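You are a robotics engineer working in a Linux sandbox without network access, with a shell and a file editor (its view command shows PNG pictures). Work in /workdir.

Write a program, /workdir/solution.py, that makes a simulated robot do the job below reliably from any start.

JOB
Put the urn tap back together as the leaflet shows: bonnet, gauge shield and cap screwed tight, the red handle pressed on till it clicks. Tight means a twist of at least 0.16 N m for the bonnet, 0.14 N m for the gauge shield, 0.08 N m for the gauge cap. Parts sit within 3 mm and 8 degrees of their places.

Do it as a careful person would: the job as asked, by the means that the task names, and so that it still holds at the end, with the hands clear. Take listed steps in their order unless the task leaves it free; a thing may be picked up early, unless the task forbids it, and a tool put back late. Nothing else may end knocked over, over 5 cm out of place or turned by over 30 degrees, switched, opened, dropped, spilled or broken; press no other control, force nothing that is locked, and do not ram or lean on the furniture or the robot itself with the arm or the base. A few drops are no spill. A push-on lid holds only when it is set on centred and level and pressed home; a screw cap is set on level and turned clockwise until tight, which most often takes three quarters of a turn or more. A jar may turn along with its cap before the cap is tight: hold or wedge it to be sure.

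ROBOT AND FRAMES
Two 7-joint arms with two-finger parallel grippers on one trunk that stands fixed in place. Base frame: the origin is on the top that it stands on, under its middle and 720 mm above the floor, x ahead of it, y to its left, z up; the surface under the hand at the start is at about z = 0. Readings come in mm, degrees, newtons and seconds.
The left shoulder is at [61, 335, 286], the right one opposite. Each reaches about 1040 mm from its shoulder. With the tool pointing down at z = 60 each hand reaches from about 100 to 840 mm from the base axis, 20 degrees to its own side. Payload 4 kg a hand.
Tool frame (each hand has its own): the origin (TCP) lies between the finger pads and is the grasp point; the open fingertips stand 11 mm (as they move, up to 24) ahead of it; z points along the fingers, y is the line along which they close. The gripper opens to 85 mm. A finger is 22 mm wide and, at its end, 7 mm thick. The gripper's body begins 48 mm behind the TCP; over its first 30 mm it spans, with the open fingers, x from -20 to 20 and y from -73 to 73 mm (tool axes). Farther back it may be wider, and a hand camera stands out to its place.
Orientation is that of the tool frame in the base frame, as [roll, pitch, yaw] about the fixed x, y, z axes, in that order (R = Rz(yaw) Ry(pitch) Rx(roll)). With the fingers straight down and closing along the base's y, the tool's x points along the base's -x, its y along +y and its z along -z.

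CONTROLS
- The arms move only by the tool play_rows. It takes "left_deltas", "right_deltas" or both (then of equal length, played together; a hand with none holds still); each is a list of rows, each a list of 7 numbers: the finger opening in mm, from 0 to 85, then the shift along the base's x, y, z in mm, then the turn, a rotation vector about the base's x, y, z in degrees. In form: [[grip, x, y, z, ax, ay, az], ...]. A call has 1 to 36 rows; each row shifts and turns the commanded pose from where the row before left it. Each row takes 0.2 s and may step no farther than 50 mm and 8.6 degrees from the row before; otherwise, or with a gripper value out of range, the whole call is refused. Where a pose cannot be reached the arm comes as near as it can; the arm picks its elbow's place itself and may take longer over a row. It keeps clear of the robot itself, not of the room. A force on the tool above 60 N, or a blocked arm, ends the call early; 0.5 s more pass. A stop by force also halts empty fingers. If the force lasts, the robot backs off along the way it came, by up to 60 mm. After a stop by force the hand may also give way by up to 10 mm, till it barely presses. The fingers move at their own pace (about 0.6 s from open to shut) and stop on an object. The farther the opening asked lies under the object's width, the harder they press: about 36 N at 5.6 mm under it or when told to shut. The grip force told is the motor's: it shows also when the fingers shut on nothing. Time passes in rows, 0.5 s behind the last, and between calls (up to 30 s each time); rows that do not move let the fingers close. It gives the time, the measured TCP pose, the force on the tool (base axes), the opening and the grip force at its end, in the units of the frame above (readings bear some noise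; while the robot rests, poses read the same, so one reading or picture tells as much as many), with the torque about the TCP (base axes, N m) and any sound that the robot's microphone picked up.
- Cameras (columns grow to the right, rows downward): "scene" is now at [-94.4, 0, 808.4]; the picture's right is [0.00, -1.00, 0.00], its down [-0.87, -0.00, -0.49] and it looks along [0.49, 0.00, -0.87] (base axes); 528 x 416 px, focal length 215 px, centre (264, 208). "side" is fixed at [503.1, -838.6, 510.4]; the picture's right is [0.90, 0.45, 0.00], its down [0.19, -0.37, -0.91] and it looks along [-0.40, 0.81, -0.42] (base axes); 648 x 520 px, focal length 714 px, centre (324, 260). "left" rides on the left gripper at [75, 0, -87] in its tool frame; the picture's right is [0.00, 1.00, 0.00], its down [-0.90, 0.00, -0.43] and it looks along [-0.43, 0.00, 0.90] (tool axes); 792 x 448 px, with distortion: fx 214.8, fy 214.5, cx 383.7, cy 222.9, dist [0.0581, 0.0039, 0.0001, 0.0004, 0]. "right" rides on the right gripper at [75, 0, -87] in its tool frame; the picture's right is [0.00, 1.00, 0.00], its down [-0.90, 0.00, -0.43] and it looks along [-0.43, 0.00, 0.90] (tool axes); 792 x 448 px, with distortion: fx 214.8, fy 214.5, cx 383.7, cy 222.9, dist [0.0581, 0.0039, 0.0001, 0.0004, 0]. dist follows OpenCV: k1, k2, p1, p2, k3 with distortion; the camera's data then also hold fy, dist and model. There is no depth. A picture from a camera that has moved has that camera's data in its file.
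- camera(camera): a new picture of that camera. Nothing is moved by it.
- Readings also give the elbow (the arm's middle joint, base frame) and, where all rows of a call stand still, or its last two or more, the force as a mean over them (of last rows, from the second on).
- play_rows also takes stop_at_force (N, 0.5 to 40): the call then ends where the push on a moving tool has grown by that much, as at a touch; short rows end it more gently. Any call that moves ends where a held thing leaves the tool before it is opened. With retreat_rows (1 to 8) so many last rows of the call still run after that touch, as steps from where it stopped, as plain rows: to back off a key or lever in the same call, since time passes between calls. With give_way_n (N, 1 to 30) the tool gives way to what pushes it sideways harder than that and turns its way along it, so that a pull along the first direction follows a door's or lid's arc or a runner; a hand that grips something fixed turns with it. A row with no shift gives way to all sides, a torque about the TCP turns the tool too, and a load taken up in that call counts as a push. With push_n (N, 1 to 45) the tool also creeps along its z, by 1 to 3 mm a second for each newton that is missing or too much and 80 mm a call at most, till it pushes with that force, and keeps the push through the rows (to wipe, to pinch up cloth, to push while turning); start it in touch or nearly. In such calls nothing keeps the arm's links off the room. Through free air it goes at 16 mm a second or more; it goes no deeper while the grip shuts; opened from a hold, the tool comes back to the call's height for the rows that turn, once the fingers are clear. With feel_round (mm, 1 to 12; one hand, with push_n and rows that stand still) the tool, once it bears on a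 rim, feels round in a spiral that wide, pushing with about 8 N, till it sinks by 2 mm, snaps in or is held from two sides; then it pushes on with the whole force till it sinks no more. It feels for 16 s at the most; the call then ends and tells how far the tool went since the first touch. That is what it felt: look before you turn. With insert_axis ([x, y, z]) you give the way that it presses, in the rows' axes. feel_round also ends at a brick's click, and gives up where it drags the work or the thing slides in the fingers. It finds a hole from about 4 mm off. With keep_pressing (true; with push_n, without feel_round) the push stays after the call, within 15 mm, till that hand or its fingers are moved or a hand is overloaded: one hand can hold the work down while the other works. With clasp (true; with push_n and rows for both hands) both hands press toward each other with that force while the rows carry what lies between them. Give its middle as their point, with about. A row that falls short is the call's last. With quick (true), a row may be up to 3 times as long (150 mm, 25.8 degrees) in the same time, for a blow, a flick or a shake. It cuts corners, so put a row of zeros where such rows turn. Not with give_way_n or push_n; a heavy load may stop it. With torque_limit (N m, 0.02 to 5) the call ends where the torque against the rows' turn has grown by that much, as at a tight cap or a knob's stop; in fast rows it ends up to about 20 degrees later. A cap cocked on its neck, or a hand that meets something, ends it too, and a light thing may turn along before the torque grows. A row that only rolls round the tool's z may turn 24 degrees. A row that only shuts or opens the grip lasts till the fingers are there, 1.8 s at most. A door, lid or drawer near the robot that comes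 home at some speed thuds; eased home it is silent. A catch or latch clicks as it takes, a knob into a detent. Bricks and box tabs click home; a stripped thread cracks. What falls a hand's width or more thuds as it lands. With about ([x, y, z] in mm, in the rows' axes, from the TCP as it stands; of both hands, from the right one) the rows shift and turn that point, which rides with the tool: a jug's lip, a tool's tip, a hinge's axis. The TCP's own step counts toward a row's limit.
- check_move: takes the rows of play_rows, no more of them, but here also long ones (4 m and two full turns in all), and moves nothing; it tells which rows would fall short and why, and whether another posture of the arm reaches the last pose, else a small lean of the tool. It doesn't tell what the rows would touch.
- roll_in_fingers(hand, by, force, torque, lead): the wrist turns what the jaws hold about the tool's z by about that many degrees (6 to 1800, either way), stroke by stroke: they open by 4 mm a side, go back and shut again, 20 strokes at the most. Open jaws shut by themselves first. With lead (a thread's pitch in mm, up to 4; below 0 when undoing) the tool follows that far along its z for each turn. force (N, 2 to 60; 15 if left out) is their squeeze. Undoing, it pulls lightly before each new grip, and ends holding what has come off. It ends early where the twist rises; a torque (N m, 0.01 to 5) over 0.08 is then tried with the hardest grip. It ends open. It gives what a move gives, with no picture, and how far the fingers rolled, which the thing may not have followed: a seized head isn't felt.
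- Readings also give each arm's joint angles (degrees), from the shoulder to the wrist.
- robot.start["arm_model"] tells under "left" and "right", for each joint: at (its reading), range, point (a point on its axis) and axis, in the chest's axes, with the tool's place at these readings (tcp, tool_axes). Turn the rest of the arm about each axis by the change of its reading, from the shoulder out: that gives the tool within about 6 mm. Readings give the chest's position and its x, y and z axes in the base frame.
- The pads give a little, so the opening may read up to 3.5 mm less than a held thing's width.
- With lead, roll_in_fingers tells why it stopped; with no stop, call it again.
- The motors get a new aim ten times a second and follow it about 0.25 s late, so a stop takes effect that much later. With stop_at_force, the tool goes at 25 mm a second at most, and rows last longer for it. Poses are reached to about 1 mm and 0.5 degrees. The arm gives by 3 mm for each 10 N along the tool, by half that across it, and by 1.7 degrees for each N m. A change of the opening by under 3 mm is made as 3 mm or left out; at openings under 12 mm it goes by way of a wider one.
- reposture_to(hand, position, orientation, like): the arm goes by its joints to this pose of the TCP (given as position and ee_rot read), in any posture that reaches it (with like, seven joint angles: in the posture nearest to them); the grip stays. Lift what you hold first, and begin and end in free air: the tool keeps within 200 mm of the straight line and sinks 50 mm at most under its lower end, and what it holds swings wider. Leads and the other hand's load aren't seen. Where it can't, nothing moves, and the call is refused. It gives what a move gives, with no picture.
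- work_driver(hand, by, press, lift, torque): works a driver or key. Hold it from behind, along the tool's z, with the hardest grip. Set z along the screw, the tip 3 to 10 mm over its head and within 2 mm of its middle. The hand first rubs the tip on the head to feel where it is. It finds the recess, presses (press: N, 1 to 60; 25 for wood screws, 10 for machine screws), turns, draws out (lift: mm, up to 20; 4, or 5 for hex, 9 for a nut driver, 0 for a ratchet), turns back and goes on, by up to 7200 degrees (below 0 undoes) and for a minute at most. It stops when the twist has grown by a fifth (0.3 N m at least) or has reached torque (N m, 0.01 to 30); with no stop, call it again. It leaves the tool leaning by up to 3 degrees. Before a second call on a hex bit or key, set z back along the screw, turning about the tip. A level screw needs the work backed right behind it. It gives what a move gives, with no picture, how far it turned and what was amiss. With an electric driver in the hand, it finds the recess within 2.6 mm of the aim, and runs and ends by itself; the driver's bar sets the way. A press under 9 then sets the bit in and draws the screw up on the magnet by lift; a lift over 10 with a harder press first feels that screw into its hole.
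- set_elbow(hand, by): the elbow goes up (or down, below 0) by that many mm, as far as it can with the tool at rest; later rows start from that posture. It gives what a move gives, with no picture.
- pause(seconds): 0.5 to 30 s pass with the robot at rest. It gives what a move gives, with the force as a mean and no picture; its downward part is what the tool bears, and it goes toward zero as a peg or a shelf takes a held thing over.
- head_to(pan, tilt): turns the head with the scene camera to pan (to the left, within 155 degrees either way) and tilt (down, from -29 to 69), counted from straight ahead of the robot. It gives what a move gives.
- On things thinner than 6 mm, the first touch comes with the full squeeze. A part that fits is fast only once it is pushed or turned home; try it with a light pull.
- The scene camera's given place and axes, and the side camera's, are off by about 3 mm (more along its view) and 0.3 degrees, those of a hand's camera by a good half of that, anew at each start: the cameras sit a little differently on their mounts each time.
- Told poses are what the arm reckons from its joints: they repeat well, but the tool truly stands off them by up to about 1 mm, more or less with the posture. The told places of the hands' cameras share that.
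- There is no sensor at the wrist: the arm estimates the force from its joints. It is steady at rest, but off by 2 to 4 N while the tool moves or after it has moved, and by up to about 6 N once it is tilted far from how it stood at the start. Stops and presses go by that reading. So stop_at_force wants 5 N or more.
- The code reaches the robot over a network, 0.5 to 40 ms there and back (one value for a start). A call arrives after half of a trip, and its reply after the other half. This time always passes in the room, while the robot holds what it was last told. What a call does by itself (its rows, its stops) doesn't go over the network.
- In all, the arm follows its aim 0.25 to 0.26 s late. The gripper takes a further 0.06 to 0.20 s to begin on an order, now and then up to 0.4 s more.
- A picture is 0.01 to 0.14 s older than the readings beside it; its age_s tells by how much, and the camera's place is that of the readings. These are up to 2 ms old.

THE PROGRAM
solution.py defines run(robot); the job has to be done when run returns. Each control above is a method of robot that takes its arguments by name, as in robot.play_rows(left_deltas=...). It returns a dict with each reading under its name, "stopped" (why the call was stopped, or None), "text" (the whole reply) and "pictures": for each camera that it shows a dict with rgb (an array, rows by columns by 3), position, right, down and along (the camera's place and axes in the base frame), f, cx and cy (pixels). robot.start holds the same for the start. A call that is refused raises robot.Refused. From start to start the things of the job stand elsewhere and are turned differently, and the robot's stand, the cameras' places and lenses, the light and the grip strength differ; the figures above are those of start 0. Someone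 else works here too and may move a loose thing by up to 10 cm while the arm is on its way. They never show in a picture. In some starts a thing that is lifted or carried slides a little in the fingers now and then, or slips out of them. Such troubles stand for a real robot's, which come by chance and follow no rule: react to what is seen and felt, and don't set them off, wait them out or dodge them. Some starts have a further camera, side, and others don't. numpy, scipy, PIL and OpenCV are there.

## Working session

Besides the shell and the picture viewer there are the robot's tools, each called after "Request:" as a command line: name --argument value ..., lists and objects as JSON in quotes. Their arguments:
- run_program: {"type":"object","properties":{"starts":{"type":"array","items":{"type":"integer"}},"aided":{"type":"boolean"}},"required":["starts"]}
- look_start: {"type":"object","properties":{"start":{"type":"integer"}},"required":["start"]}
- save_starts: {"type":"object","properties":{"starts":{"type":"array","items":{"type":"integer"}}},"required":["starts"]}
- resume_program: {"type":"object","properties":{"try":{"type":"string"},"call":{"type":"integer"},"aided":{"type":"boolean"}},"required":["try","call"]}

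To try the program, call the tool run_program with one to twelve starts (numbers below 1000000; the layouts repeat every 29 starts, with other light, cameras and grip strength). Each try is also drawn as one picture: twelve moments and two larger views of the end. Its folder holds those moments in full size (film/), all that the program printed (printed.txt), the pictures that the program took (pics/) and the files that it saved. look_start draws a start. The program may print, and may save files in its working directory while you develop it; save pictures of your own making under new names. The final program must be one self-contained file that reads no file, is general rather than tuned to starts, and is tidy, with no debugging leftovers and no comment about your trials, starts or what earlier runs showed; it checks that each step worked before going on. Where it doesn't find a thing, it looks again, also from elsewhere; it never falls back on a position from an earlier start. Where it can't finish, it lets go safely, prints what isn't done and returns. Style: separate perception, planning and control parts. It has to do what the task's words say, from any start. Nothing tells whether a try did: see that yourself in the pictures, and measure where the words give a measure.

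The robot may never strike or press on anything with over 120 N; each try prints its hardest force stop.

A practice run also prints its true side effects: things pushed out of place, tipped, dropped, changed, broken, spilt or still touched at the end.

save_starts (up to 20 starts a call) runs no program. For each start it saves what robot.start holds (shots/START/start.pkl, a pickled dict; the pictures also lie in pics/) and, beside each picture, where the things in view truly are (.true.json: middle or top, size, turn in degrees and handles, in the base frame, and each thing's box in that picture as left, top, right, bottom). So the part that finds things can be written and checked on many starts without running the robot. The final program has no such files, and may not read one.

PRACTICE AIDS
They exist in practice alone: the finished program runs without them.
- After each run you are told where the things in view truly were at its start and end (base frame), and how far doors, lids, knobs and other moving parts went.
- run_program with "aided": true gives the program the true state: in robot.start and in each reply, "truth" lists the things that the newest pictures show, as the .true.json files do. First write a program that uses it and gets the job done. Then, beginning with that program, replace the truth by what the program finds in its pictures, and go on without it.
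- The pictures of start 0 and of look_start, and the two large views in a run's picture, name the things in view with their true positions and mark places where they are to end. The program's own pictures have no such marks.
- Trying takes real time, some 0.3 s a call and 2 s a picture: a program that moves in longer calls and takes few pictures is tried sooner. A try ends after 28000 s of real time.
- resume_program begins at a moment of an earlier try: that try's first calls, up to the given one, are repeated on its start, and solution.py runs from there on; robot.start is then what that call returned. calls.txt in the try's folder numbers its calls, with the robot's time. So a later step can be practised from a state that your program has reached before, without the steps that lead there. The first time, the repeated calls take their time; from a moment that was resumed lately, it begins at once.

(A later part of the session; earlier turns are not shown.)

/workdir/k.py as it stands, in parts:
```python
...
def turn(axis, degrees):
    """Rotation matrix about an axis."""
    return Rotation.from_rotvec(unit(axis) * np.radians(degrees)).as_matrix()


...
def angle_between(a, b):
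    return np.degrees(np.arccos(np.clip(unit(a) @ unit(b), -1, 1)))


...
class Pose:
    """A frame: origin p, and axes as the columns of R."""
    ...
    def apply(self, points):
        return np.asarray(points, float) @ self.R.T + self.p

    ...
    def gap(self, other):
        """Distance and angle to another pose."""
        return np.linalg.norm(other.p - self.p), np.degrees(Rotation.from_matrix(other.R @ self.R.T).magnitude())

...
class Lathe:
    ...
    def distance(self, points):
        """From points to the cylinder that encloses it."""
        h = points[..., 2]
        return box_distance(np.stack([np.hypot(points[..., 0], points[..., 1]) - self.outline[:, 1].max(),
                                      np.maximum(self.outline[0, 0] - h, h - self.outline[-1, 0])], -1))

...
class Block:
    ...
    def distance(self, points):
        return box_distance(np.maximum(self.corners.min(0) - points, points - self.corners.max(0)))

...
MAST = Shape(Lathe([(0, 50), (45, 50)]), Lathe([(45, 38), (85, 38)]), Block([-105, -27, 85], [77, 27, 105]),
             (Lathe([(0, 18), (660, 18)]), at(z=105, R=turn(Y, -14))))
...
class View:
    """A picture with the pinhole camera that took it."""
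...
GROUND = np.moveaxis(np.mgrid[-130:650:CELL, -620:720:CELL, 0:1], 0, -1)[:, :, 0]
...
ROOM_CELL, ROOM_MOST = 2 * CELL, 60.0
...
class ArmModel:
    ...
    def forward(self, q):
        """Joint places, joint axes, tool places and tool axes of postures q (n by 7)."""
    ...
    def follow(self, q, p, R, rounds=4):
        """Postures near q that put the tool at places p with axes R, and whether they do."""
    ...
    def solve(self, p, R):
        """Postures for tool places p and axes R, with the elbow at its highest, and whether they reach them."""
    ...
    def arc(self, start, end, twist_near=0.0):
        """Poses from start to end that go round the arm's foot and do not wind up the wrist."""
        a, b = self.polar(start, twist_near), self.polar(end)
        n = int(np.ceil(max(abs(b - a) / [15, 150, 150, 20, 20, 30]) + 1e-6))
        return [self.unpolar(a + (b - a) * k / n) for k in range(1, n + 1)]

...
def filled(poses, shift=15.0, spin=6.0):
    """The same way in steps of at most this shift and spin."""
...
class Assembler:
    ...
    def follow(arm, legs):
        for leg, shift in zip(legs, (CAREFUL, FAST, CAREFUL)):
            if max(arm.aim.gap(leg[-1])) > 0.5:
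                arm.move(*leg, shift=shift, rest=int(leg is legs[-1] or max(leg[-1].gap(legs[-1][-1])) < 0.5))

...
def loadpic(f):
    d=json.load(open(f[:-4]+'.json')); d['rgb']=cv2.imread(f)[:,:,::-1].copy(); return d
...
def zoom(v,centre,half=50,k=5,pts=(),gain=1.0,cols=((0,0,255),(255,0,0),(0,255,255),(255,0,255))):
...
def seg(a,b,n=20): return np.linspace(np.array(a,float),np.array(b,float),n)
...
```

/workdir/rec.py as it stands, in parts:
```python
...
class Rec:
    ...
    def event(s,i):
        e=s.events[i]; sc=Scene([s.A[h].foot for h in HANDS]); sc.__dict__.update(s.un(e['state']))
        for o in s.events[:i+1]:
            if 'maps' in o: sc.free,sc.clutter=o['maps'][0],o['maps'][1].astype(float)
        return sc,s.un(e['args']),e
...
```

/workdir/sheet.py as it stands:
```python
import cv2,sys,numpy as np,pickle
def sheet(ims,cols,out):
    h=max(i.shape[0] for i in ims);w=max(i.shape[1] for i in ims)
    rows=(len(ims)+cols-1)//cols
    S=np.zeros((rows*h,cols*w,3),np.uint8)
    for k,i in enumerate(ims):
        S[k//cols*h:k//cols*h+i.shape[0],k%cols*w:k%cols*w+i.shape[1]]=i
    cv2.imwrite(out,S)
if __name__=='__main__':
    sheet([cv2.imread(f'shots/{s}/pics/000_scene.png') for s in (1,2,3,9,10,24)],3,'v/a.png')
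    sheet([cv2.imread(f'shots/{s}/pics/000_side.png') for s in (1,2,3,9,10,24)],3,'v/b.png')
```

```bash
cd /workdir && awk '$1>=355 && $1<=425' runs/039_start24/trace.txt | cut -c1-210 | grep -v PIC
```

```text
355  566.4 r play (3, array([ 0. ,  0. , 23.7]))  -> [159.5 200.2 177.3] F [-0.3 -0.6 -2.7] w 52.8 0.1 q [69, 39, -18, 78, 12, 65, -14]   
357  568.4 r play (7, array([-20.2, -72.3,   0. ]))  -> [139.5 127.9 176.4] F [-0.6 -0.5 -0.3] w 52.8 0.1 q [67, 30, -19, 94, 12, 58, -16]   
358  568.4 MATCH score 0.81 col 0.81 off [-0.3  0.  -0.9] | [159.3 200.4  84.4] tilt 0 yaw -91 TRUE [159.0, 201.0, 85.0] tilt 0 (n358)
358  568.4 E49 SIGHT_FITTED 0.2s bonnet True | [159.6 200.3  85.2] tilt 0 yaw -91 TRUE [159.0, 201.0, 85.0] tilt 0 (n358)
358  568.4 >> assemble =================== handle
359  571.0 r play (1, array([0., 0., 0.]))  -> [139.5 128.  176.4] F [-0.6 -0.4 -0.3] w 28.9 0.0 q [68, 30, -19, 94, 12, 58, -16]   
361  572.3 r play (4, array([ 0. ,  0. , 53.2]))  -> [139.7 127.7 230.5] F [ 1.  -0.5 -2.3] w 28.9 0.1 q [67, 26, -20, 88, 10, 67, -14]   
362  575.3 r play (12, array([159.8, 290.8,   0. ]))  -> [299.5 419.1 230.2] F [ 2.9 -0.2 -1.3] w 28.9 0.0 q [51, 50, -33, 66, 18, 29, 32]   
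363  577.8 r play (10, array([   0. ,    0. , -123.7]))  -> [299.4 418.9 106.1] F [ 1.3  0.  -0.3] w 28.9 0.1 q [53, 58, -28, 73, 21, 14, 31]   
363  577.8 >> take right cost 8.1 lean 42
364  577.8 E50 SIGHT 0.1s handle [306.7 489.4   8.4] tilt 99 yaw -75 TRUE [306.0, 489.0, 9.0] tilt 99 (n364)
365  579.7 r play (6, array([  2. ,  37.2, -40.7]))  -> [300.7 456.   64.9] F [ 2.2  0.2 -1.7] w 28.9 0.0 q [56, 66, -28, 64, 22, 16, 32]   
366  579.7 E51 SIGHT 0.2s handle [306.7 489.8   8.5] tilt 99 yaw -76 TRUE [306.0, 489.0, 9.0] tilt 99 (n366)
367  580.7 r play (1, array([-0.5,  0.4,  0.1]))  -> [300.8 456.3  65.9] F [ 2.3  1.  -2.3] w 28.9 0.0 q [56, 65, -27, 64, 21, 15, 31]   
368  584.4 r play (16, array([  1. ,  30.1, -33.5])) {'stop_at_force': 6.0} -> [302.  487.   32.2] F [ 1.1  0.5 -1.4] w 28.9 0.1 q [59, 72, -27, 54, 22, 18, 32]   
369  585.5 r play (1, array([0., 0., 0.]))  -> [301.9 486.9  31.9] F [ 1.   0.5 -1.4] w 19.2 37.6 q [59, 72, -27, 54, 22, 18, 32]   
370  586.2 r play (1, array([0., 0., 4.]))  -> [301.8 486.7  36.5] F [ 1.5  1.2 -1.7] w 19.2 37.3 q [59, 72, -27, 54, 22, 18, 32]   
371  587.6 r play (4, array([ -1. , -30.1,  33.5]))  -> [301.  456.6  69.7] F [ 1.7 -0.4 -2.3] w 19.2 37.6 q [56, 65, -27, 64, 21, 16, 31]   
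371  587.6 >> set_down 
372  587.6 E52 SIGHT_LOAD 1.2s handle slid False 0.84 0.74 held [ 6.8  0.  32.3] ax [-48.8   0.  -30. ] | [306.4 459.6  46.4] tilt 98 yaw -74 TRUE [306.0, 459.0, 46.0] tilt 99 (n372)
373  587.6 check_move NO right hand would fall short: row 2, 3, 4, 5, 6, 7, 8, 9 (row 2: the arm would meet the other arm; short by 70.0 mm and 13.0 degrees; another posture of the arm 
374  587.6 check_move NO right hand would fall short: row 2, 3, 4, 5, 6, 7, 8 (row 2: the arm would meet the other arm; short by 58.0 mm and 12.0 degrees; another posture of the arm rea
375  587.6 check_move NO right hand would fall short: row 4, 5, 6, 7, 8, 9, 10 (row 4: the arm would meet the other arm; short by 75.0 mm and 26.0 degrees; another posture of the arm re
376  587.6 check_move NO right hand would fall short: row 4, 5, 6, 7, 8, 9 (row 4: the arm would meet the other arm; short by 63.0 mm and 22.0 degrees; another posture of the arm reache
377  587.6 check_move NO right hand would fall short: row 2, 3, 4, 5, 6, 7, 8, 9 (row 2: the arm would meet the other arm; short by 75.0 mm and 13.0 degrees; another posture of the arm 
378  587.6 check_move NO right hand would fall short: row 2, 3, 4, 5, 6, 7, 8 (row 2: the arm would meet the other arm; short by 66.0 mm and 13.0 degrees; another posture of the arm rea
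379  587.6 check_move NO right hand would fall short: row 2, 3, 4, 5, 6, 7, 8, 9 (row 2: the arm would meet the other arm; short by 49.0 mm and 9.0 degrees; another posture of the arm r
380  587.6 check_move NO right hand would fall short: row 2, 3, 4, 5, 6, 7, 8, 9 (row 2: the arm would meet the other arm; short by 45.0 mm and 8.0 degrees; another posture of the arm r
381  587.6 check_move NO right hand would fall short: row 3, 4, 5, 6, 7, 8, 9, 10, 11 (row 3: the arm would meet the other arm; short by 18.0 mm and 6.0 degrees; another posture of the 
382  587.6 check_move NO right hand would fall short: row 3, 4, 5, 6, 7, 8, 9 (row 3: the arm would meet the other arm; short by 36.0 mm and 12.0 degrees; another posture of the arm rea
383  587.6 check_move NO right hand would fall short: row 3, 4, 5, 6, 7, 8, 9, 10, 11 (row 3: the arm would meet the other arm; short by 30.0 mm and 10.0 degrees; another posture of the
384  587.6 check_move NO right hand would fall short: row 3, 4, 5, 6, 7, 8, 9 (row 3: the arm would meet the other arm; short by 39.0 mm and 14.0 degrees; another posture of the arm rea
385  587.6 check_move NO right hand would fall short: row 2, 3, 4, 5, 6, 7, 8, 9 (row 2: the arm would meet the other arm; short by 17.0 mm and 3.0 degrees; another posture of the arm r
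386  587.6 check_move NO right hand would fall short: row 2, 3, 4, 5, 6, 7, 8, 9 (row 2: the arm would meet the other arm; short by 17.0 mm and 3.0 degrees; another posture of the arm r
386  587.6 !! TROUBLE in set_down there is no place to put it down
386  587.6 !! TROUBLE in assemble there is no place to put it down
386  587.6 >> recover 
387  594.7 r play (3, array([ -1. , -30.1,  33.5]))  -> [300.2 426.2 103.4] F [ 2.2  0.4 -1.3] w 19.2 38.0 q [54, 59, -27, 71, 21, 14, 30]   
387  594.7 >> set_down 
388  594.7 E53 SIGHT_LOAD 1.2s handle slid False 0.77 0.77 held [ 6.8  0.  32.3] ax [-48.8   0.  -30. ] | [305.6 429.2  80.1] tilt 98 yaw -74 TRUE [305.0, 429.0, 80.0] tilt 99 (n388)
389  594.7 check_move NO right hand would fall short: row 2, 3, 4, 5, 6, 7, 8, 9 (row 2: the arm would meet the other arm; short by 57.0 mm and 11.0 degrees; another posture of the arm 
390  594.7 check_move NO right hand would fall short: row 2, 3, 4, 5, 6, 7, 8 (row 2: the arm would meet the other arm; short by 47.0 mm and 10.0 degrees; another posture of the arm rea
391  594.7 check_move NO right hand would fall short: row 4, 5, 6, 7, 8, 9, 10 (row 4: the arm would meet the other arm; short by 73.0 mm and 26.0 degrees; another posture of the arm re
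392  594.7 check_move NO right hand would fall short: row 4, 5, 6, 7, 8, 9 (row 4: the arm would meet the other arm; short by 61.0 mm and 24.0 degrees; another posture of the arm reache
393  594.7 check_move NO right hand would fall short: row 2, 3, 4, 5, 6, 7, 8, 9 (row 2: the arm would meet the other arm; short by 64.0 mm and 12.0 degrees; another posture of the arm 
394  594.7 check_move NO right hand would fall short: row 2, 3, 4, 5, 6, 7, 8 (row 2: the arm would meet the other arm; short by 56.0 mm and 11.0 degrees; another posture of the arm rea
395  594.7 check_move NO right hand would fall short: row 2, 3, 4, 5, 6, 7, 8, 9 (row 2: the arm would meet the other arm; short by 42.0 mm and 8.0 degrees; another posture of the arm r
396  594.7 check_move NO right hand would fall short: row 2, 3, 4, 5, 6, 7, 8, 9 (row 2: the arm would meet the other arm; short by 43.0 mm and 8.0 degrees; another posture of the arm r
397  594.7 check_move NO right hand would fall short: row 3, 4, 5, 6, 7, 8, 9, 10, 11 (row 3: the arm would meet the other arm; short by 14.0 mm and 5.0 degrees; another posture of the 
398  594.7 check_move NO right hand would fall short: row 3, 4, 5, 6, 7, 8, 9 (row 3: the arm would meet the other arm; short by 30.0 mm and 11.0 degrees; another posture of the arm rea
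399  594.7 check_move NO right hand would fall short: row 2, 3, 4, 5, 6, 7, 8, 9 (row 2: the arm would meet the other arm; short by 55.0 mm and 11.0 degrees; another posture of the arm 
400  594.7 check_move NO right hand would fall short: row 2, 3, 4, 5, 6, 7, 8 (row 2: the arm would meet the other arm; short by 52.0 mm and 10.0 degrees; another posture of the arm rea
401  594.7 check_move NO right hand would fall short: row 3, 4, 5, 6, 7, 8, 9, 10, 11 (row 3: the arm would meet the other arm; short by 29.0 mm and 10.0 degrees; another posture of the
402  594.7 check_move NO right hand would fall short: row 3, 4, 5, 6, 7, 8, 9, 10 (row 3: the arm would meet the other arm; short by 7.0 mm and 3.0 degrees; another posture of the arm r
403  594.7 check_move NO right hand would fall short: row 3, 4, 5, 6, 7, 8, 9, 10 (row 3: the arm would meet the other arm; short by 98.0 mm and 21.0 degrees; no clear posture reaches t
404  594.7 check_move NO right hand would fall short: row 3, 4, 5, 6, 7, 8, 9 (row 3: the arm would meet the other arm; short by 92.0 mm and 21.0 degrees; no clear posture reaches the l
405  594.7 check_move NO right hand would fall short: row 3, 4, 5, 6, 7, 8, 9 (row 3: the arm would meet the other arm; short by 101.0 mm and 22.0 degrees; another posture of the arm re
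406  594.7 check_move NO right hand would fall short: row 2, 3, 4, 5, 6, 7, 8, 9 (row 2: the arm would meet the other arm; short by 10.0 mm and 2.0 degrees; another posture of the arm r
408  602.6 r play (4, array([ 0.,  0., 50.]))  -> [299.4 426.  152.9] F [ 2.4  0.4 -1.7] w 19.2 37.6 q [53, 55, -29, 70, 20, 20, 31]   
409  607.0 r play (19, array([-147.8, -485.5,    0. ]))  -> [152.  -58.8 153.6] F [-2.6 -0.8 -1.2] w 19.2 38.1 q [57, 54, -15, 84, 1, 101, -13]   
410  608.7 r play (6, array([  0. ,   0. , -73.7]))  -> [151.7 -59.3  79.7] F [-0.8 -0.2 -2.3] w 19.2 37.5 q [58, 61, -14, 84, 3, 94, -12]   
411  608.7 E54 SIGHT_LOAD 1.2s handle slid False 0.63 0.71 held [ 6.8  0.  32.3] ax [-48.8   0.  -30. ] | [139.9 -80.2  81.7] tilt 0 yaw -44 TRUE [140.0, -80.0, 82.0] tilt 2 (n411)
412  610.6 r play (1, array([  0.,   0., -15.]))  -> [151.8 -59.1  64.4] F [-1.7 -0.7  0.1] w 19.2 37.8 q [58, 63, -14, 84, 3, 93, -12]   
413  612.6 r play (7, array([  0. ,   0. , -20.3])) {'stop_at_force': 6.0} -> [151.7 -58.9  44.4] F [-2.4 -0.2 -1.2] w 19.2 37.7 q [58, 65, -14, 83, 3, 91, -12]   
414  613.5 r play (1, array([0., 0., 0.]))  -> [151.7 -58.9  44.4] F [-2.4 -0.2 -1.2] w 31.2 0.0 q [58, 65, -14, 83, 3, 91, -12]   
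415  615.4 r play (7, array([23.2, 40.7, 28.8]))  -> [175.5 -18.5  72.7] F [-1.4 -1.4 -0.9] w 31.2 0.0 q [59, 66, -14, 72, 3, 101, -12]   
415  615.4 >> assemble =================== handle
416  616.4 r play (1, array([0., 0., 0.]))  -> [175.5 -18.4  72.7] F [-1.4 -1.7 -1.1] w 23.1 0.1 q [59, 66, -14, 72, 3, 101, -12]   
418  619.2 r play (11, array([  0.,   0., 157.]))  -> [174.8 -18.5 229.9] F [-1.6 -1.  -2.3] w 23.1 0.1 q [58, 52, -15, 70, 0, 117, -14]   
419  622.2 r play (12, array([  19. , -113.4,    0. ]))  -> [ 195.  -131.5  229.8] F [-0.2 -0.3 -2.2] w 23.1 0.0 q [20, -4, -34, 125, -2, 58, 84]   
420  624.7 r play (10, array([   0. ,    0. , -125.5]))  -> [ 193.9 -131.6  104.7] F [ 0.   0.5 -1.1] w 23.1 0.0 q [30, 16, -31, 139, 18, 28, 61]   
420  624.7 >> take right cost 1.5 lean 0
421  624.7 E55 SIGHT 1.6s handle [170.2 -45.2   8.4] tilt 99 yaw 56 TRUE [168.0, -44.0, 10.0] tilt 89 (n421)
423  629.5 r play (9, array([  0. ,   0. , 125.5]))  -> [ 194.1 -132.2  230.8] F [-0.7 -0.1 -0.3] w 23.1 0.0 q [18, -4, -35, 125, -2, 58, 85]   
424  635.4 r play (27, array([ 106.8, -542. ,    0. ]))  -> [ 300.5 -673.8  229.2] F [-0.1 -0.8 -1. ] w 23.1 0.2 q [-38, 20, 24, 98, -9, 64, 9]   
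425  637.6 r play (8, array([  0.,   0., 100.]))  -> [ 301.  -674.3  330. ] F [-0.7 -1.2 -0.7] w 23.1 0.1 q [-37, 16, 25, 85, -6, 81, 7]   
```

```bash
cd /workdir && awk '$1>=500 && $1<=572' runs/039_start24/trace.txt | cut -c1-200 | grep -v -E "PIC|SIGHT"
```

```text
500  781.9 l play (12, array([   6.2, -245.5,    0. ]))  -> [329.9 141.3 300.6] F [ 3.3  3.  -3.5] w 85.3 0.0 q [4, 6, -34, 103, 3, 72, -38]   
503  784.1 l play (8, array([-164.6,  -48.2,    0. ]))  -> [165.4  93.4 300.3] F [ 0.3  0.3 -3.6] w 85.3 0.1 q [10, -7, -48, 112, -6, 73, -40]   
506  790.7 l play (29, array([135.2, 581.6,   0. ]))  -> [300.8 675.5 300.3] F [ 2.3  0.6 -2.3] w 85.3 0.0 q [-53, 16, 3, 89, -1, 75, 2]   
507  791.8 l play (3, array([ 0.,  0., 30.]))  -> [300.3 675.  330.7] F [ 1.9  1.2 -3.6] w 85.3 0.0 q [-53, 15, 4, 85, -1, 80, 2]   
508  793.2 r play (1, array([0., 0., 0.]))  -> [ 300.9 -673.7  329.2] F [-1.1 -0.2 -1.1] w 85.3 0.0 q [-39, 15, 22, 85, -6, 80, 6]   
510  794.1 r play (2, array([0., 0., 0.]))  -> [ 300.9 -673.7  329.2] F [-1.1 -0.2 -1.3] w 85.3 0.1 q [-39, 15, 22, 85, -6, 80, 6]   
513  797.1 r play (12, array([ 23.2, 287.9, -30. ]))  -> [ 324.1 -386.3  299.1] F [ 0.2 -0.6 -1.4] w 85.3 0.0 q [-12, -4, 0, 112, 0, 72, 12]   
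516  800.1 r play (12, array([  6.3, 245.4,   0. ]))  -> [ 330.2 -140.8  299.3] F [ 0.8 -1.5 -0.6] w 85.3 0.1 q [13, 5, -24, 103, 3, 72, -38]   
519  802.3 r play (8, array([-164.6,   48.2,    0. ]))  -> [166.  -93.4 298.9] F [ 0.4 -0.8 -0.6] w 85.3 0.0 q [25, -6, -36, 112, -4, 72, -44]   
522  809.5 r play (29, array([ 135.1, -581.5,    0. ]))  -> [ 302.  -673.8  300.2] F [ 0.1 -0.9 -0.2] w 85.3 0.1 q [-43, 16, 16, 89, -4, 75, 5]   
523  811.4 r play (3, array([ 0.,  0., 30.]))  -> [ 301.4 -674.3  329.3] F [ 0.3 -0.5 -1.2] w 85.3 0.1 q [-43, 15, 16, 85, -4, 80, 5]   
523  811.4 E66 SURVEY 8.3s tap (array([159.7, 200.3,   0.2]), np.float64(-90.7)) block [184.9 369.6  -0.3]
524  822.1 r play (1, array([0., 0., 0.]))  -> [ 300.6 -673.6  329.4] F [ 0.5 -1.3  0.4] w 34.3 0.1 q [-43, 15, 16, 85, -4, 80, 5]   
526  828.5 r play (29, array([-118.1,  617.2,    0. ]))  -> [182.7 -57.  329.3] F [-1.9 -1.7 -1.5] w 34.3 0.0 q [43, 31, -30, 79, 1, 112, -21]   
527  832.4 r play (17, array([   0. ,    0. , -225.9]))  -> [182.9 -57.2 103.1] F [-0.5 -0.7 -2.1] w 34.3 0.0 q [45, 48, -25, 95, 8, 79, -21]   
527  832.4 >> take right cost 4.4 lean 40
529  834.3 r play (6, array([-20.3, -29.5, -42.2]))  -> [162.2 -86.6  61. ] F [-0.8 -1.5 -2.5] w 34.3 0.1 q [43, 50, -25, 104, 9, 69, -23]   
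531  835.3 r play (1, array([ 1.1,  0.1, -0.7]))  -> [164.3 -86.6  61. ] F [-0.3 -1.1 -2.6] w 34.3 0.2 q [43, 50, -25, 104, 8, 68, -23]   
532  838.8 r play (15, array([-19.1, -21.7, -34.5])) {'stop_at_force': 6.0} -> [ 144.4 -108.4   25.9] F [-1.4  0.3 -2.6] w 34.3 0.0 q [44, 53, -24, 110, 10, 60, -24]   
533  839.7 r play (1, array([0., 0., 0.]))  -> [ 144.5 -108.5   26.4] F [-1.7 -0.4 -1. ] w 20.3 38.3 q [44, 53, -24, 110, 10, 60, -24]   
534  840.5 r play (1, array([0., 0., 4.]))  -> [ 144.5 -108.3   30.2] F [-1.9 -0.5 -2.1] w 20.3 37.9 q [44, 52, -24, 110, 9, 60, -24]   
535  841.8 r play (4, array([19.1, 21.7, 34.5]))  -> [163.2 -86.4  64.9] F [-1.5 -0.7 -1.7] w 20.3 38.2 q [43, 50, -25, 104, 8, 69, -23]   
535  841.8 >> set_down 
537  841.8 check_move NO right hand would fall short: row 5, 8 (row 5: the arm would meet the robot's body; short by 18.0 mm and 5.0 degrees; another posture of the arm reaches the last
538  841.8 check_move NO right hand would fall short: row 5, 8 (row 5: the arm would meet the robot's body; short by 19.0 mm and 6.0 degrees; another posture of the arm reaches the last
540  845.4 r play (7, array([  0.,   0., 100.]))  -> [163.8 -86.1 164.8] F [-0.4 -0.3 -2.2] w 20.3 38.0 q [41, 38, -27, 101, 4, 83, -22]   
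541  850.0 r play (20, array([-245.3,  242.4,    0. ]))  -> [-82.3 155.4 164. ] F [ 2.2 -0.8 -3. ] w 20.3 38.0 q [35, 74, -76, 105, 18, 32, 73]   
542  852.3 r play (9, array([   0. ,    0. , -106.9]))  -> [-82.  156.   57.9] F [ 2.6 -1.1 -3.6] w 20.3 38.0 q [37, 84, -68, 104, 24, 27, 79]   
544  854.3 r play (1, array([  0.,   0., -15.]))  -> [-81.2 156.1  42.3] F [ 1.3  0.5 -3. ] w 20.3 38.2 q [37, 86, -67, 104, 25, 26, 80]   
545  856.2 r play (7, array([  0. ,   0. , -20.3])) {'stop_at_force': 6.0} -> [-76.6 159.6  25.9] F [ 1.6 -0.8 -2.8] w 20.3 37.8 q [37, 87, -66, 103, 26, 26, 81]   
546  857.3 r play (1, array([0., 0., 0.]))  -> [-77.1 158.8  25.8] F [ 1.6  0.3 -3.3] w 32.0 0.2 q [37, 87, -66, 103, 26, 26, 81]   
547  859.2 r play (7, array([46. , -9.4, 28.6]))  -> [-35.5 146.4  50.5] F [ 1.6 -0.9 -2.4] w 32.0 0.1 q [31, 86, -69, 103, 25, 33, 82]   
548  860.2 r play (1, array([0., 0., 0.]))  -> [-35.4 146.5  50.6] F [ 2.1 -0.7 -2.8] w 22.9 0.0 q [31, 86, -69, 103, 25, 33, 82]   
549  864.9 r play (1, array([0., 0., 0.]))  -> [-35.4 146.5  50.6] F [ 1.9 -0.9 -2.7] w 34.1 0.1 q [31, 86, -69, 103, 25, 33, 82]   
551  866.3 r play (4, array([ 0.,  0., 50.]))  -> [-35.5 146.1 100.5] F [ 1.6 -0.5 -4.5] w 34.1 0.0 q [30, 81, -72, 104, 22, 35, 79]   
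552  869.6 r play (13, array([-65.8,  18.7,   0. ]))  -> [-102.   165.2  101.4] F [-0.7  0.1 -2.1] w 34.1 0.0 q [95, 42, -21, 88, 18, 52, -17]   
553  870.7 r play (3, array([ 0. ,  0. , 24.9]))  -> [-100.5  165.1  125.9] F [ 0.2 -0.3 -1. ] w 34.1 0.0 q [95, 40, -22, 87, 17, 55, -16]   
553  870.7 >> take right cost 3.8 lean 1
555  871.9 r play (1, array([0., 0., 0.]))  -> [-100.6  165.   125.7] F [ 0.2 -0.3 -0.9] w 22.9 0.2 q [95, 40, -22, 87, 17, 55, -16]   
557  875.5 r play (9, array([-47.1, -54.4,   0. ]))  -> [-148.6  111.1  126.1] F [-0.7  0.1 -0.8] w 22.9 0.0 q [89, 43, -44, 93, 34, 58, -99]   
558  876.6 r play (3, array([  0. ,   0. , -22.1]))  -> [-148.8  110.3  103.5] F [ 1.  -0.7 -1.1] w 22.9 0.1 q [89, 46, -45, 94, 37, 56, -101]   
558  876.6 >> take right cost 1.4 lean 0
560  878.8 r play (7, array([ 52.6,  52.8, -14.8]))  -> [-95.8 163.4  88.6] F [ 1.2 -0.8 -0.6] w 22.9 0.0 q [87, 47, -36, 88, 31, 55, -117]   
562  879.9 r play (1, array([-0.3,  0.2, -0.5]))  -> [-96.  163.9  88.6] F [ 0.4 -1.  -1. ] w 22.9 0.1 q [87, 47, -36, 88, 31, 55, -117]   
563  883.5 r play (15, array([  0.,   0., -45.])) {'stop_at_force': 6.0} -> [-96.1 163.9  43.2] F [ 1.2 -1.3 -0.2] w 22.9 0.1 q [88, 51, -34, 90, 34, 50, -119]   
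564  884.4 r play (1, array([0., 0., 0.]))  -> [-96.1 163.9  43.2] F [ 1.3 -1.1 -0.3] w 9.9 37.8 q [88, 51, -34, 90, 34, 50, -119]   
565  885.1 r play (1, array([0., 0., 4.]))  -> [-96.2 163.7  47.1] F [ 1.  -1.3 -2.8] w 9.9 37.5 q [88, 51, -34, 90, 34, 50, -119]   
566  886.4 r play (4, array([ 0.,  0., 45.]))  -> [-96.7 163.6  92.1] F [ 0.1 -0.8 -2.5] w 9.9 37.6 q [87, 47, -36, 88, 31, 56, -117]   
568  888.1 r play (5, array([ 0.,  0., 75.]))  -> [-96.2 163.4 168. ] F [-1.  -1.8 -0.8] w 9.9 38.0 q [85, 41, -40, 83, 27, 66, -114]   
569  891.0 r play (12, array([255. , -38.9,   0. ]))  -> [158.2 124.7 166.7] F [-0.5 -0.3 -1.6] w 9.9 37.4 q [42, 45, -62, 93, 42, 68, -24]   
570  892.1 r play (3, array([ 0. ,  0. , 21.6]))  -> [158.7 124.7 189.2] F [ 0.6  0.  -2.4] w 9.9 38.1 q [42, 43, -63, 92, 40, 71, -23]   
570  892.1 >> lower 
572  895.3 r play (7, array([ 0.9, 75. ,  0. ]))  -> [159.9 199.3 188.5] F [-0.3 -0.8 -1.2] w 9.9 38.2 q [51, 50, -60, 76, 42, 78, -20]   
```

View /workdir/shots/24/pics/000_scene.png

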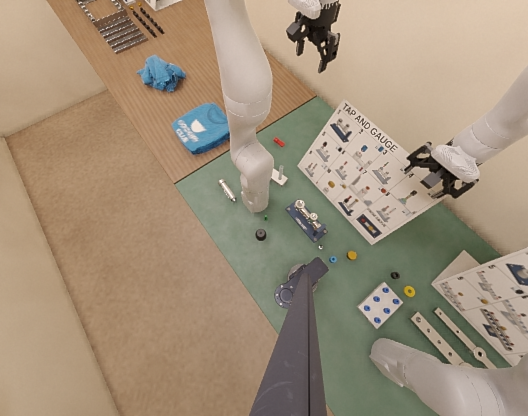

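```bash
cd /workdir && cat > t73.py <<'EOF'
from rec import *
import re
for d in sorted(glob.glob('runs/%s_start*'%sys.argv[1])):
    run,s=re.findall(r'\d+',d)
    try: R=Rec(run,int(s))
    except Exception as e: continue
    i=next(i for i,e in enumerate(R.events) if 'maps' in e); sc,_,_=R.event(i+1); sc.loose={}; sc.fixed=[]; sc.tap=None; sc.block=None
    rows=[]
    for l in open(d+'/trace.txt'):
        m=re.match(r'\s*(\d+) +\S+ ([lr]) \w+ .*-> \[(.*?)\] F.* q (\[.*?\])',l)
        if not m: continue
        h='left' if m.group(2)=='l' else 'right'; A=R.A[h]; q=np.array(eval(m.group(4)),float)
        J,_,p,Rr=[a[0] for a in A.forward(q)]
        pts=np.vstack([np.linspace(A.shoulder,J[3],10)[3:],np.linspace(J[3],J[5],10)])
        qq=A.solve(p[None],Rr[None])[0]; J2=A.forward(qq)[0][0]
        big=ndimage.map_coordinates(sc.clutter,((pts-GROUND[0,0])/ROOM_CELL).T,order=1,mode='nearest')+np.maximum(pts[:,2]-340,0)
        mast=lambda J: min(MAST.distance(np.vstack([np.linspace(A.shoulder,J[3],10),np.linspace(J[3],J[5],10),np.linspace(J[5],p,5)])))
        rows.append((int(m.group(1)),h[0],big.min(),J[3,2],J2[3,2],np.linalg.norm(J[3]-J2[3]),mast(J),mast(J2),p.round().tolist()))
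    a=min(rows,key=lambda r:r[2]); b=min(rows,key=lambda r:r[3]); c=min(rows,key=lambda r:r[7])
    f=lambda r:'n%d %s room %.0f elb %.0f (usual %.0f, off %.0f) mast %.0f/%.0f %s'%r
    print(d[5:],'|',f(a),'|',f(b),'|',f(c))
EOF
python t73.py '03[49]'
```

```text
034_start0 | n292 l room 75 elb 306 (usual 491, off 343) mast 188/188 [178.0, 173.0, 22.0] | n292 l room 75 elb 306 (usual 491, off 343) mast 188/188 [178.0, 173.0, 22.0] | n203 l room 326 elb 637 (usual 651, off 88) mast 48/48 [114.0, -56.0, 88.0]
034_start1 | n336 l room 96 elb 336 (usual 566, off 371) mast 327/327 [403.0, 331.0, 50.0] | n336 l room 96 elb 336 (usual 566, off 371) mast 327/327 [403.0, 331.0, 50.0] | n494 r room 329 elb 472 (usual 486, off 63) mast 90/43 [12.0, 145.0, 100.0]
034_start2 | n491 r room 73 elb 407 (usual 476, off 153) mast 323/292 [322.0, 263.0, 58.0] | n494 r room 83 elb 393 (usual 462, off 155) mast 320/282 [295.0, 285.0, 31.0] | n296 r room 290 elb 454 (usual 484, off 103) mast 62/-11 [41.0, 149.0, 127.0]
034_start24 | n39 r room 260 elb 692 (usual 692, off 1) mast 327/327 [296.0, -677.0, 334.0] | n213 r room 302 elb 541 (usual 560, off 89) mast 152/105 [-5.0, 212.0, 32.0] | n163 r room 293 elb 691 (usual 695, off 44) mast 53/53 [110.0, -34.0, 146.0]
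034_start25 | n283 l room 144 elb 400 (usual 581, off 331) mast 328/328 [372.0, 280.0, 62.0] | n281 l room 147 elb 400 (usual 540, off 294) mast 328/328 [374.0, 238.0, 23.0] | n147 l room 305 elb 666 (usual 684, off 104) mast 45/45 [88.0, -23.0, 149.0]
034_start6 | n190 l room 137 elb 357 (usual 530, off 312) mast 111/111 [42.0, -164.0, 30.0] | n190 l room 137 elb 357 (usual 530, off 312) mast 111/111 [42.0, -164.0, 30.0] | n473 r room 358 elb 524 (usual 556, off 122) mast 59/-8 [110.0, 155.0, 151.0]
039_start10 | n112 r room 44 elb 298 (usual 343, off 84) mast 255/255 [245.0, 218.0, 64.0] | n112 r room 44 elb 298 (usual 343, off 84) mast 255/255 [245.0, 218.0, 64.0] | n222 r room 348 elb 532 (usual 649, off 262) mast 62/62 [132.0, 56.0, 86.0]
039_start11 | n261 l room 56 elb 343 (usual 493, off 293) mast 327/327 [353.0, 363.0, 20.0] | n261 l room 56 elb 343 (usual 493, off 293) mast 327/327 [353.0, 363.0, 20.0] | n52 r room 369 elb 637 (usual 654, off 97) mast 31/31 [98.0, 50.0, 87.0]
039_start13 | n648 r room 81 elb 504 (usual 514, off 60) mast 195/195 [225.0, 152.0, 124.0] | n383 l room 198 elb 393 (usual 526, off 275) mast 94/94 [-1.0, -169.0, 22.0] | n350 l room 305 elb 554 (usual 586, off 122) mast 53/-11 [27.0, -105.0, 147.0]
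039_start24 | n545 r room 77 elb 314 (usual 495, off 317) mast 97/97 [-79.0, 156.0, 29.0] | n545 r room 77 elb 314 (usual 495, off 317) mast 97/97 [-79.0, 156.0, 29.0] | n557 r room 312 elb 597 (usual 631, off 132) mast 42/-6 [-149.0, 109.0, 124.0]
039_start4 | n339 l room 79 elb 434 (usual 545, off 259) mast 327/327 [403.0, 264.0, 26.0] | n339 l room 79 elb 434 (usual 545, off 259) mast 327/327 [403.0, 264.0, 26.0] | n541 r room 349 elb 560 (usual 604, off 153) mast 93/93 [92.0, 119.0, 34.0]
039_start5 | n497 l room 120 elb 513 (usual 582, off 200) mast 327/327 [407.0, 325.0, 86.0] | n319 r room 148 elb 284 (usual 421, off 221) mast 116/116 [35.0, 162.0, 44.0] | n248 r room 366 elb 629 (usual 656, off 124) mast 19/19 [83.0, 46.0, 87.0]
039_start7 | n279 l room 93 elb 342 (usual 494, off 299) mast 327/327 [413.0, 241.0, 21.0] | n279 l room 93 elb 342 (usual 494, off 299) mast 327/327 [413.0, 241.0, 21.0] | n84 l room 291 elb 637 (usual 664, off 125) mast 39/39 [102.0, -56.0, 114.0]
039_start8 | n218 r room 198 elb 387 (usual 632, off 366) mast 200/200 [265.0, 95.0, 107.0] | n197 r room 227 elb 284 (usual 579, off 354) mast 232/202 [147.0, 247.0, 126.0] | n239 r room 354 elb 487 (usual 520, off 119) mast 62/-9 [41.0, 107.0, 93.0]
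039_start9 | n371 l room 74 elb 321 (usual 474, off 281) mast 327/327 [407.0, 426.0, 20.0] | n371 l room 74 elb 321 (usual 474, off 281) mast 327/327 [407.0, 426.0, 20.0] | n558 l room 253 elb 492 (usual 513, off 92) mast 86/22 [84.0, -122.0, 87.0]
```

```bash
cd /workdir && python - <<'EOF'
from k import *
vs=[View(loadpic(f'shots/24/pics/000_{c}.png')) for c in('scene','side')]
ims=[]
for v in vs:
    P=[]
    for d in (0,100,150,193):
        P.append(np.vstack([seg([383-96.5+d,139+y,0],[383-96.5+d,139+y,265],30) for y in(-210,210)]))
    P=[Pose(np.array([383,139,0.]),turn(Z,-1)).apply(p-[383,139,0]) for p in P]
    ims.append(zoom(v,[383,139,133],(130,110) if v is vs[0] else (200,169.3),4 if v is vs[0] else 2.6,P))
h=min(i.shape[0] for i in ims)
cv2.imwrite('v/leaf.png',np.hstack([i[:h] for i in ims]))
EOF
```

```text
(no output)
```

View /workdir/v/leaf.png

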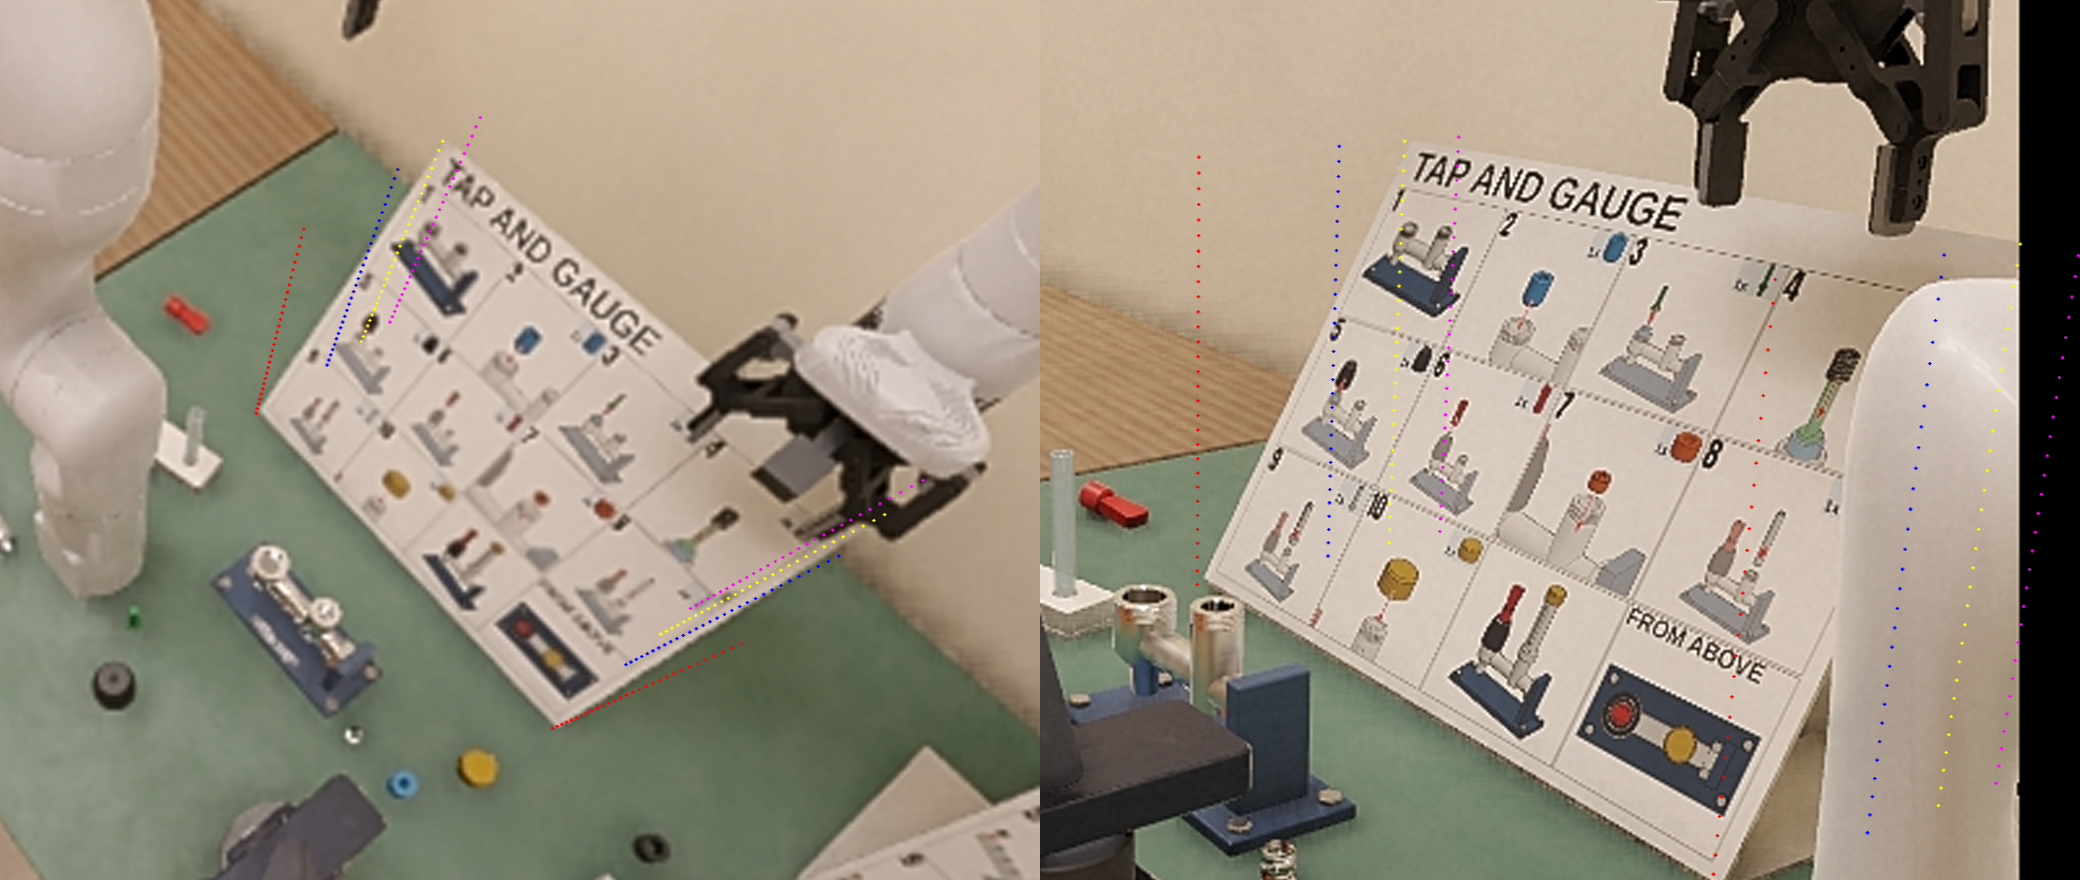

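```bash
cd /workdir && cat > t74.py <<'EOF'
from rec import *
import re
def rows(run,s):
    R=Rec(run,s); out=[]
    for l in open(R.dir+'/trace.txt'):
        m=re.match(r'\s*(\d+) +\S+ ([lr]) (\w+) (?:\((\d+),)?.*-> \[(.*?)\] F.* q (\[.*?\])',l)
        if not m: continue
        h='left' if m.group(2)=='l' else 'right'; A=R.A[h]; q=np.array(eval(m.group(6)),float)
        J,_,p,Rr=[a[0] for a in A.forward(q)]
        qq=A.solve(p[None],Rr[None])[0]; J2=A.forward(qq)[0][0]
        out.append((int(m.group(1)),h,m.group(3),m.group(4),Pose(p,Rr),q,qq[0],J[3],J2[3],A))
    return out
if __name__=='__main__':
  for run,s,a,b in ((34,0,276,296),(39,11,246,262),(39,8,188,199),(39,10,100,113),(39,5,308,320)):
    print(run,s); prev=None
    for n,h,c,k,P,q,qq,e,e2,A in rows(run,s):
        if a<=n<=b:
            pred=''
            if prev and prev[0]==h and max(prev[1].gap(P))>20:
                x=prev[2]
                for w in filled([prev[1],*A.arc(prev[1],P,-A.side*prev[2][6])],10,2)[1:]: x=A.follow(x,w.p,w.R,2)[0]
                pred='pred %.0f'%A.forward(x)[0][0,3,2]
                print(' ',n,h[0],c,k,P.p.round(),'lean %.0f'%angle_between(P.axis,-Z),'elb %.0f usual %.0f'%(e[2],e2[2]),pred,q.astype(int),qq.round().astype(int))
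        prev=(h,P,q)
EOF
python t74.py
```

```text
34 0
  276 l play 17 [218. 147. 103.] lean 39 elb 636 usual 645 pred 638 [ -8  34 -23 132 -29  43 -31] [  9  31   0 133 -40  50 -17]
  278 l play 6 [194. 124.  60.] lean 39 elb 596 usual 613 pred 595 [ -6  43 -27 137 -36  28 -26] [ 14  39   0 138 -55  41  -4]
  281 l play 15 [170.  98.  27.] lean 40 elb 542 usual 576 pred 542 [ -4  53 -33 139 -42  15 -23] [ 20  46   0 140 -71  38   9]
  284 l play 4 [186. 120.  68.] lean 40 elb 600 usual 617 pred 601 [ -5  42 -27 137 -36  30 -27] [ 15  38   0 138 -54  43  -6]
  287 l play 2 [191. 116.  92.] lean 40 elb 624 usual 637 pred 624 [ -5  37 -27 136 -36  35 -30] [ 15  33   0 137 -50  46 -12]
  288 l play 28 [185. 173.  89.] lean 59 elb 358 usual 565 pred 360 [-49  81 -70 130  30  50  93] [  -5   48    0  132  -39   59 -179]
  289 l play 4 [186. 174.  56.] lean 58 elb 336 usual 531 pred 335 [-48  84 -65 129  34  48  94] [  -5   54    0  130  -41   55 -176]
  292 l play 7 [178. 173.  22.] lean 59 elb 306 usual 491 pred 305 [-47  88 -60 128  38  46  95] [  -5   61    0  129  -43   51 -172]
  294 l play 7 [217. 206.  53.] lean 59 elb 328 usual 526 pred 328 [-52  85 -66 122  32  58 100] [-10  55   0 123 -34  60 180]
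  296 l play 12 [212. 206. 232.] lean 59 elb 449 usual 661 pred 451 [-57  68 -89 121  10  71  93] [-10  27   0 123 -28  86 164]
39 11
  246 l play 17 [399. 307. 106.] lean 40 elb 569 usual 574 pred 569 [-16  48 -14  90  -5  80 -22] [ -8  47   0  90 -13  81 -14]
  248 l play 6 [366. 292.  62.] lean 40 elb 558 usual 563 pred 558 [-15  50 -14  98  -5  70 -21] [ -6  49   0  98 -14  72 -11]
  251 l play 15 [334. 274.  27.] lean 41 elb 541 usual 547 pred 540 [-14  53 -14 104  -6  62 -21] [ -5  52   0 104 -16  64 -10]
  254 l play 4 [363. 287.  67.] lean 41 elb 558 usual 563 pred 558 [-15  50 -14  98  -6  71 -21] [ -6  49   0  98 -15  73 -12]
  257 l play 19 [350. 362.  63.] lean 58 elb 379 usual 531 pred 377 [-82  78 -62 110  18  57 108] [-45  54   0 111 -39  69 170]
  260 l play 1 [350. 363.  40.] lean 58 elb 365 usual 513 pred 366 [-81  80 -60 109  20  56 108] [-44  57   0 110 -39  67 170]
  261 l play 7 [353. 363.  20.] lean 58 elb 343 usual 493 pred 345 [-81  83 -59 108  22  55 109] [-45  61   0 109 -40  66 173]
39 8
  188 r play 15 [150. 250.  36.] lean 1 elb 524 usual 541 pred 523 [ 68  56 -26  75  27  54 -24] [81 53  0 76  0 51 -6]
  191 r play 4 [155. 245.  81.] lean 1 elb 547 usual 564 pred 547 [ 67  52 -27  74  25  59 -23] [81 49  0 75  0 56 -6]
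  197 r play 4 [147. 247. 126.] lean 1 elb 284 usual 579 pred 562 [  57   91 -120   70  102  117  -49] [81 46  0 71 -1 62 -6]
  198 r play 8 [214.  42. 130.] lean 1 elb 394 usual 666 pred 240 [  24   76 -103  109   73   97  -92] [ 67  25   0 111   0  43 -24]
  199 r play 5 [211.  46. 178.] lean 1 elb 443 usual 679 pred 425 [  24   69 -104  105   67   97  -88] [ 68  21   0 107   0  51 -23]
39 10
  102 r play 4 [161. 188.  65.] lean 39 elb 535 usual 554 pred 535 [  85   54  -26   91   66   70 -143] [ 100   50    0   92   49   56 -133]
  105 r play 4 [169. 185. 118.] lean 40 elb 564 usual 581 pred 564 [  84   49  -27   90   63   74 -138] [ 100   45    0   91   47   61 -128]
  106 r play 15 [199. 222. 112.] lean 57 elb 343 usual 414 pred 344 [ 39  83 -62  42   9  95 -71] [ 54  72   0  43 -44 103 -48]
  107 r play 4 [192. 220.  69.] lean 57 elb 321 usual 390 pred 319 [ 40  86 -60  42  10  93 -68] [ 55  76   0  43 -43 100 -45]
  112 r play 7 [245. 218.  64.] lean 57 elb 298 usual 343 pred 298 [ 42  89 -58  27  10 104 -64] [ 51  82   0  28 -42 109 -49]
39 5
  309 r play 15 [ 83. 203.  28.] lean 40 elb 558 usual 577 pred 559 [  74   50  -25  127  147   42 -150] [  92   46    0  128  166   34 -178]
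  312 r play 4 [ 78. 165.  59.] lean 39 elb 595 usual 612 pred 596 [  74   43  -26  133  144   40 -150] [  93   39    0  134  164   32 -177]
  315 r play 16 [ 38. 169.  60.] lean 58 elb 299 usual 433 pred 424 [ 45  89 -72  61  22  86 -75] [ 69  69   0  63 -40  93 -35]
  319 r play 7 [ 35. 162.  44.] lean 59 elb 284 usual 421 pred 288 [ 45  91 -72  61  23  86 -74] [ 69  71   0  63 -40  93 -33]
```

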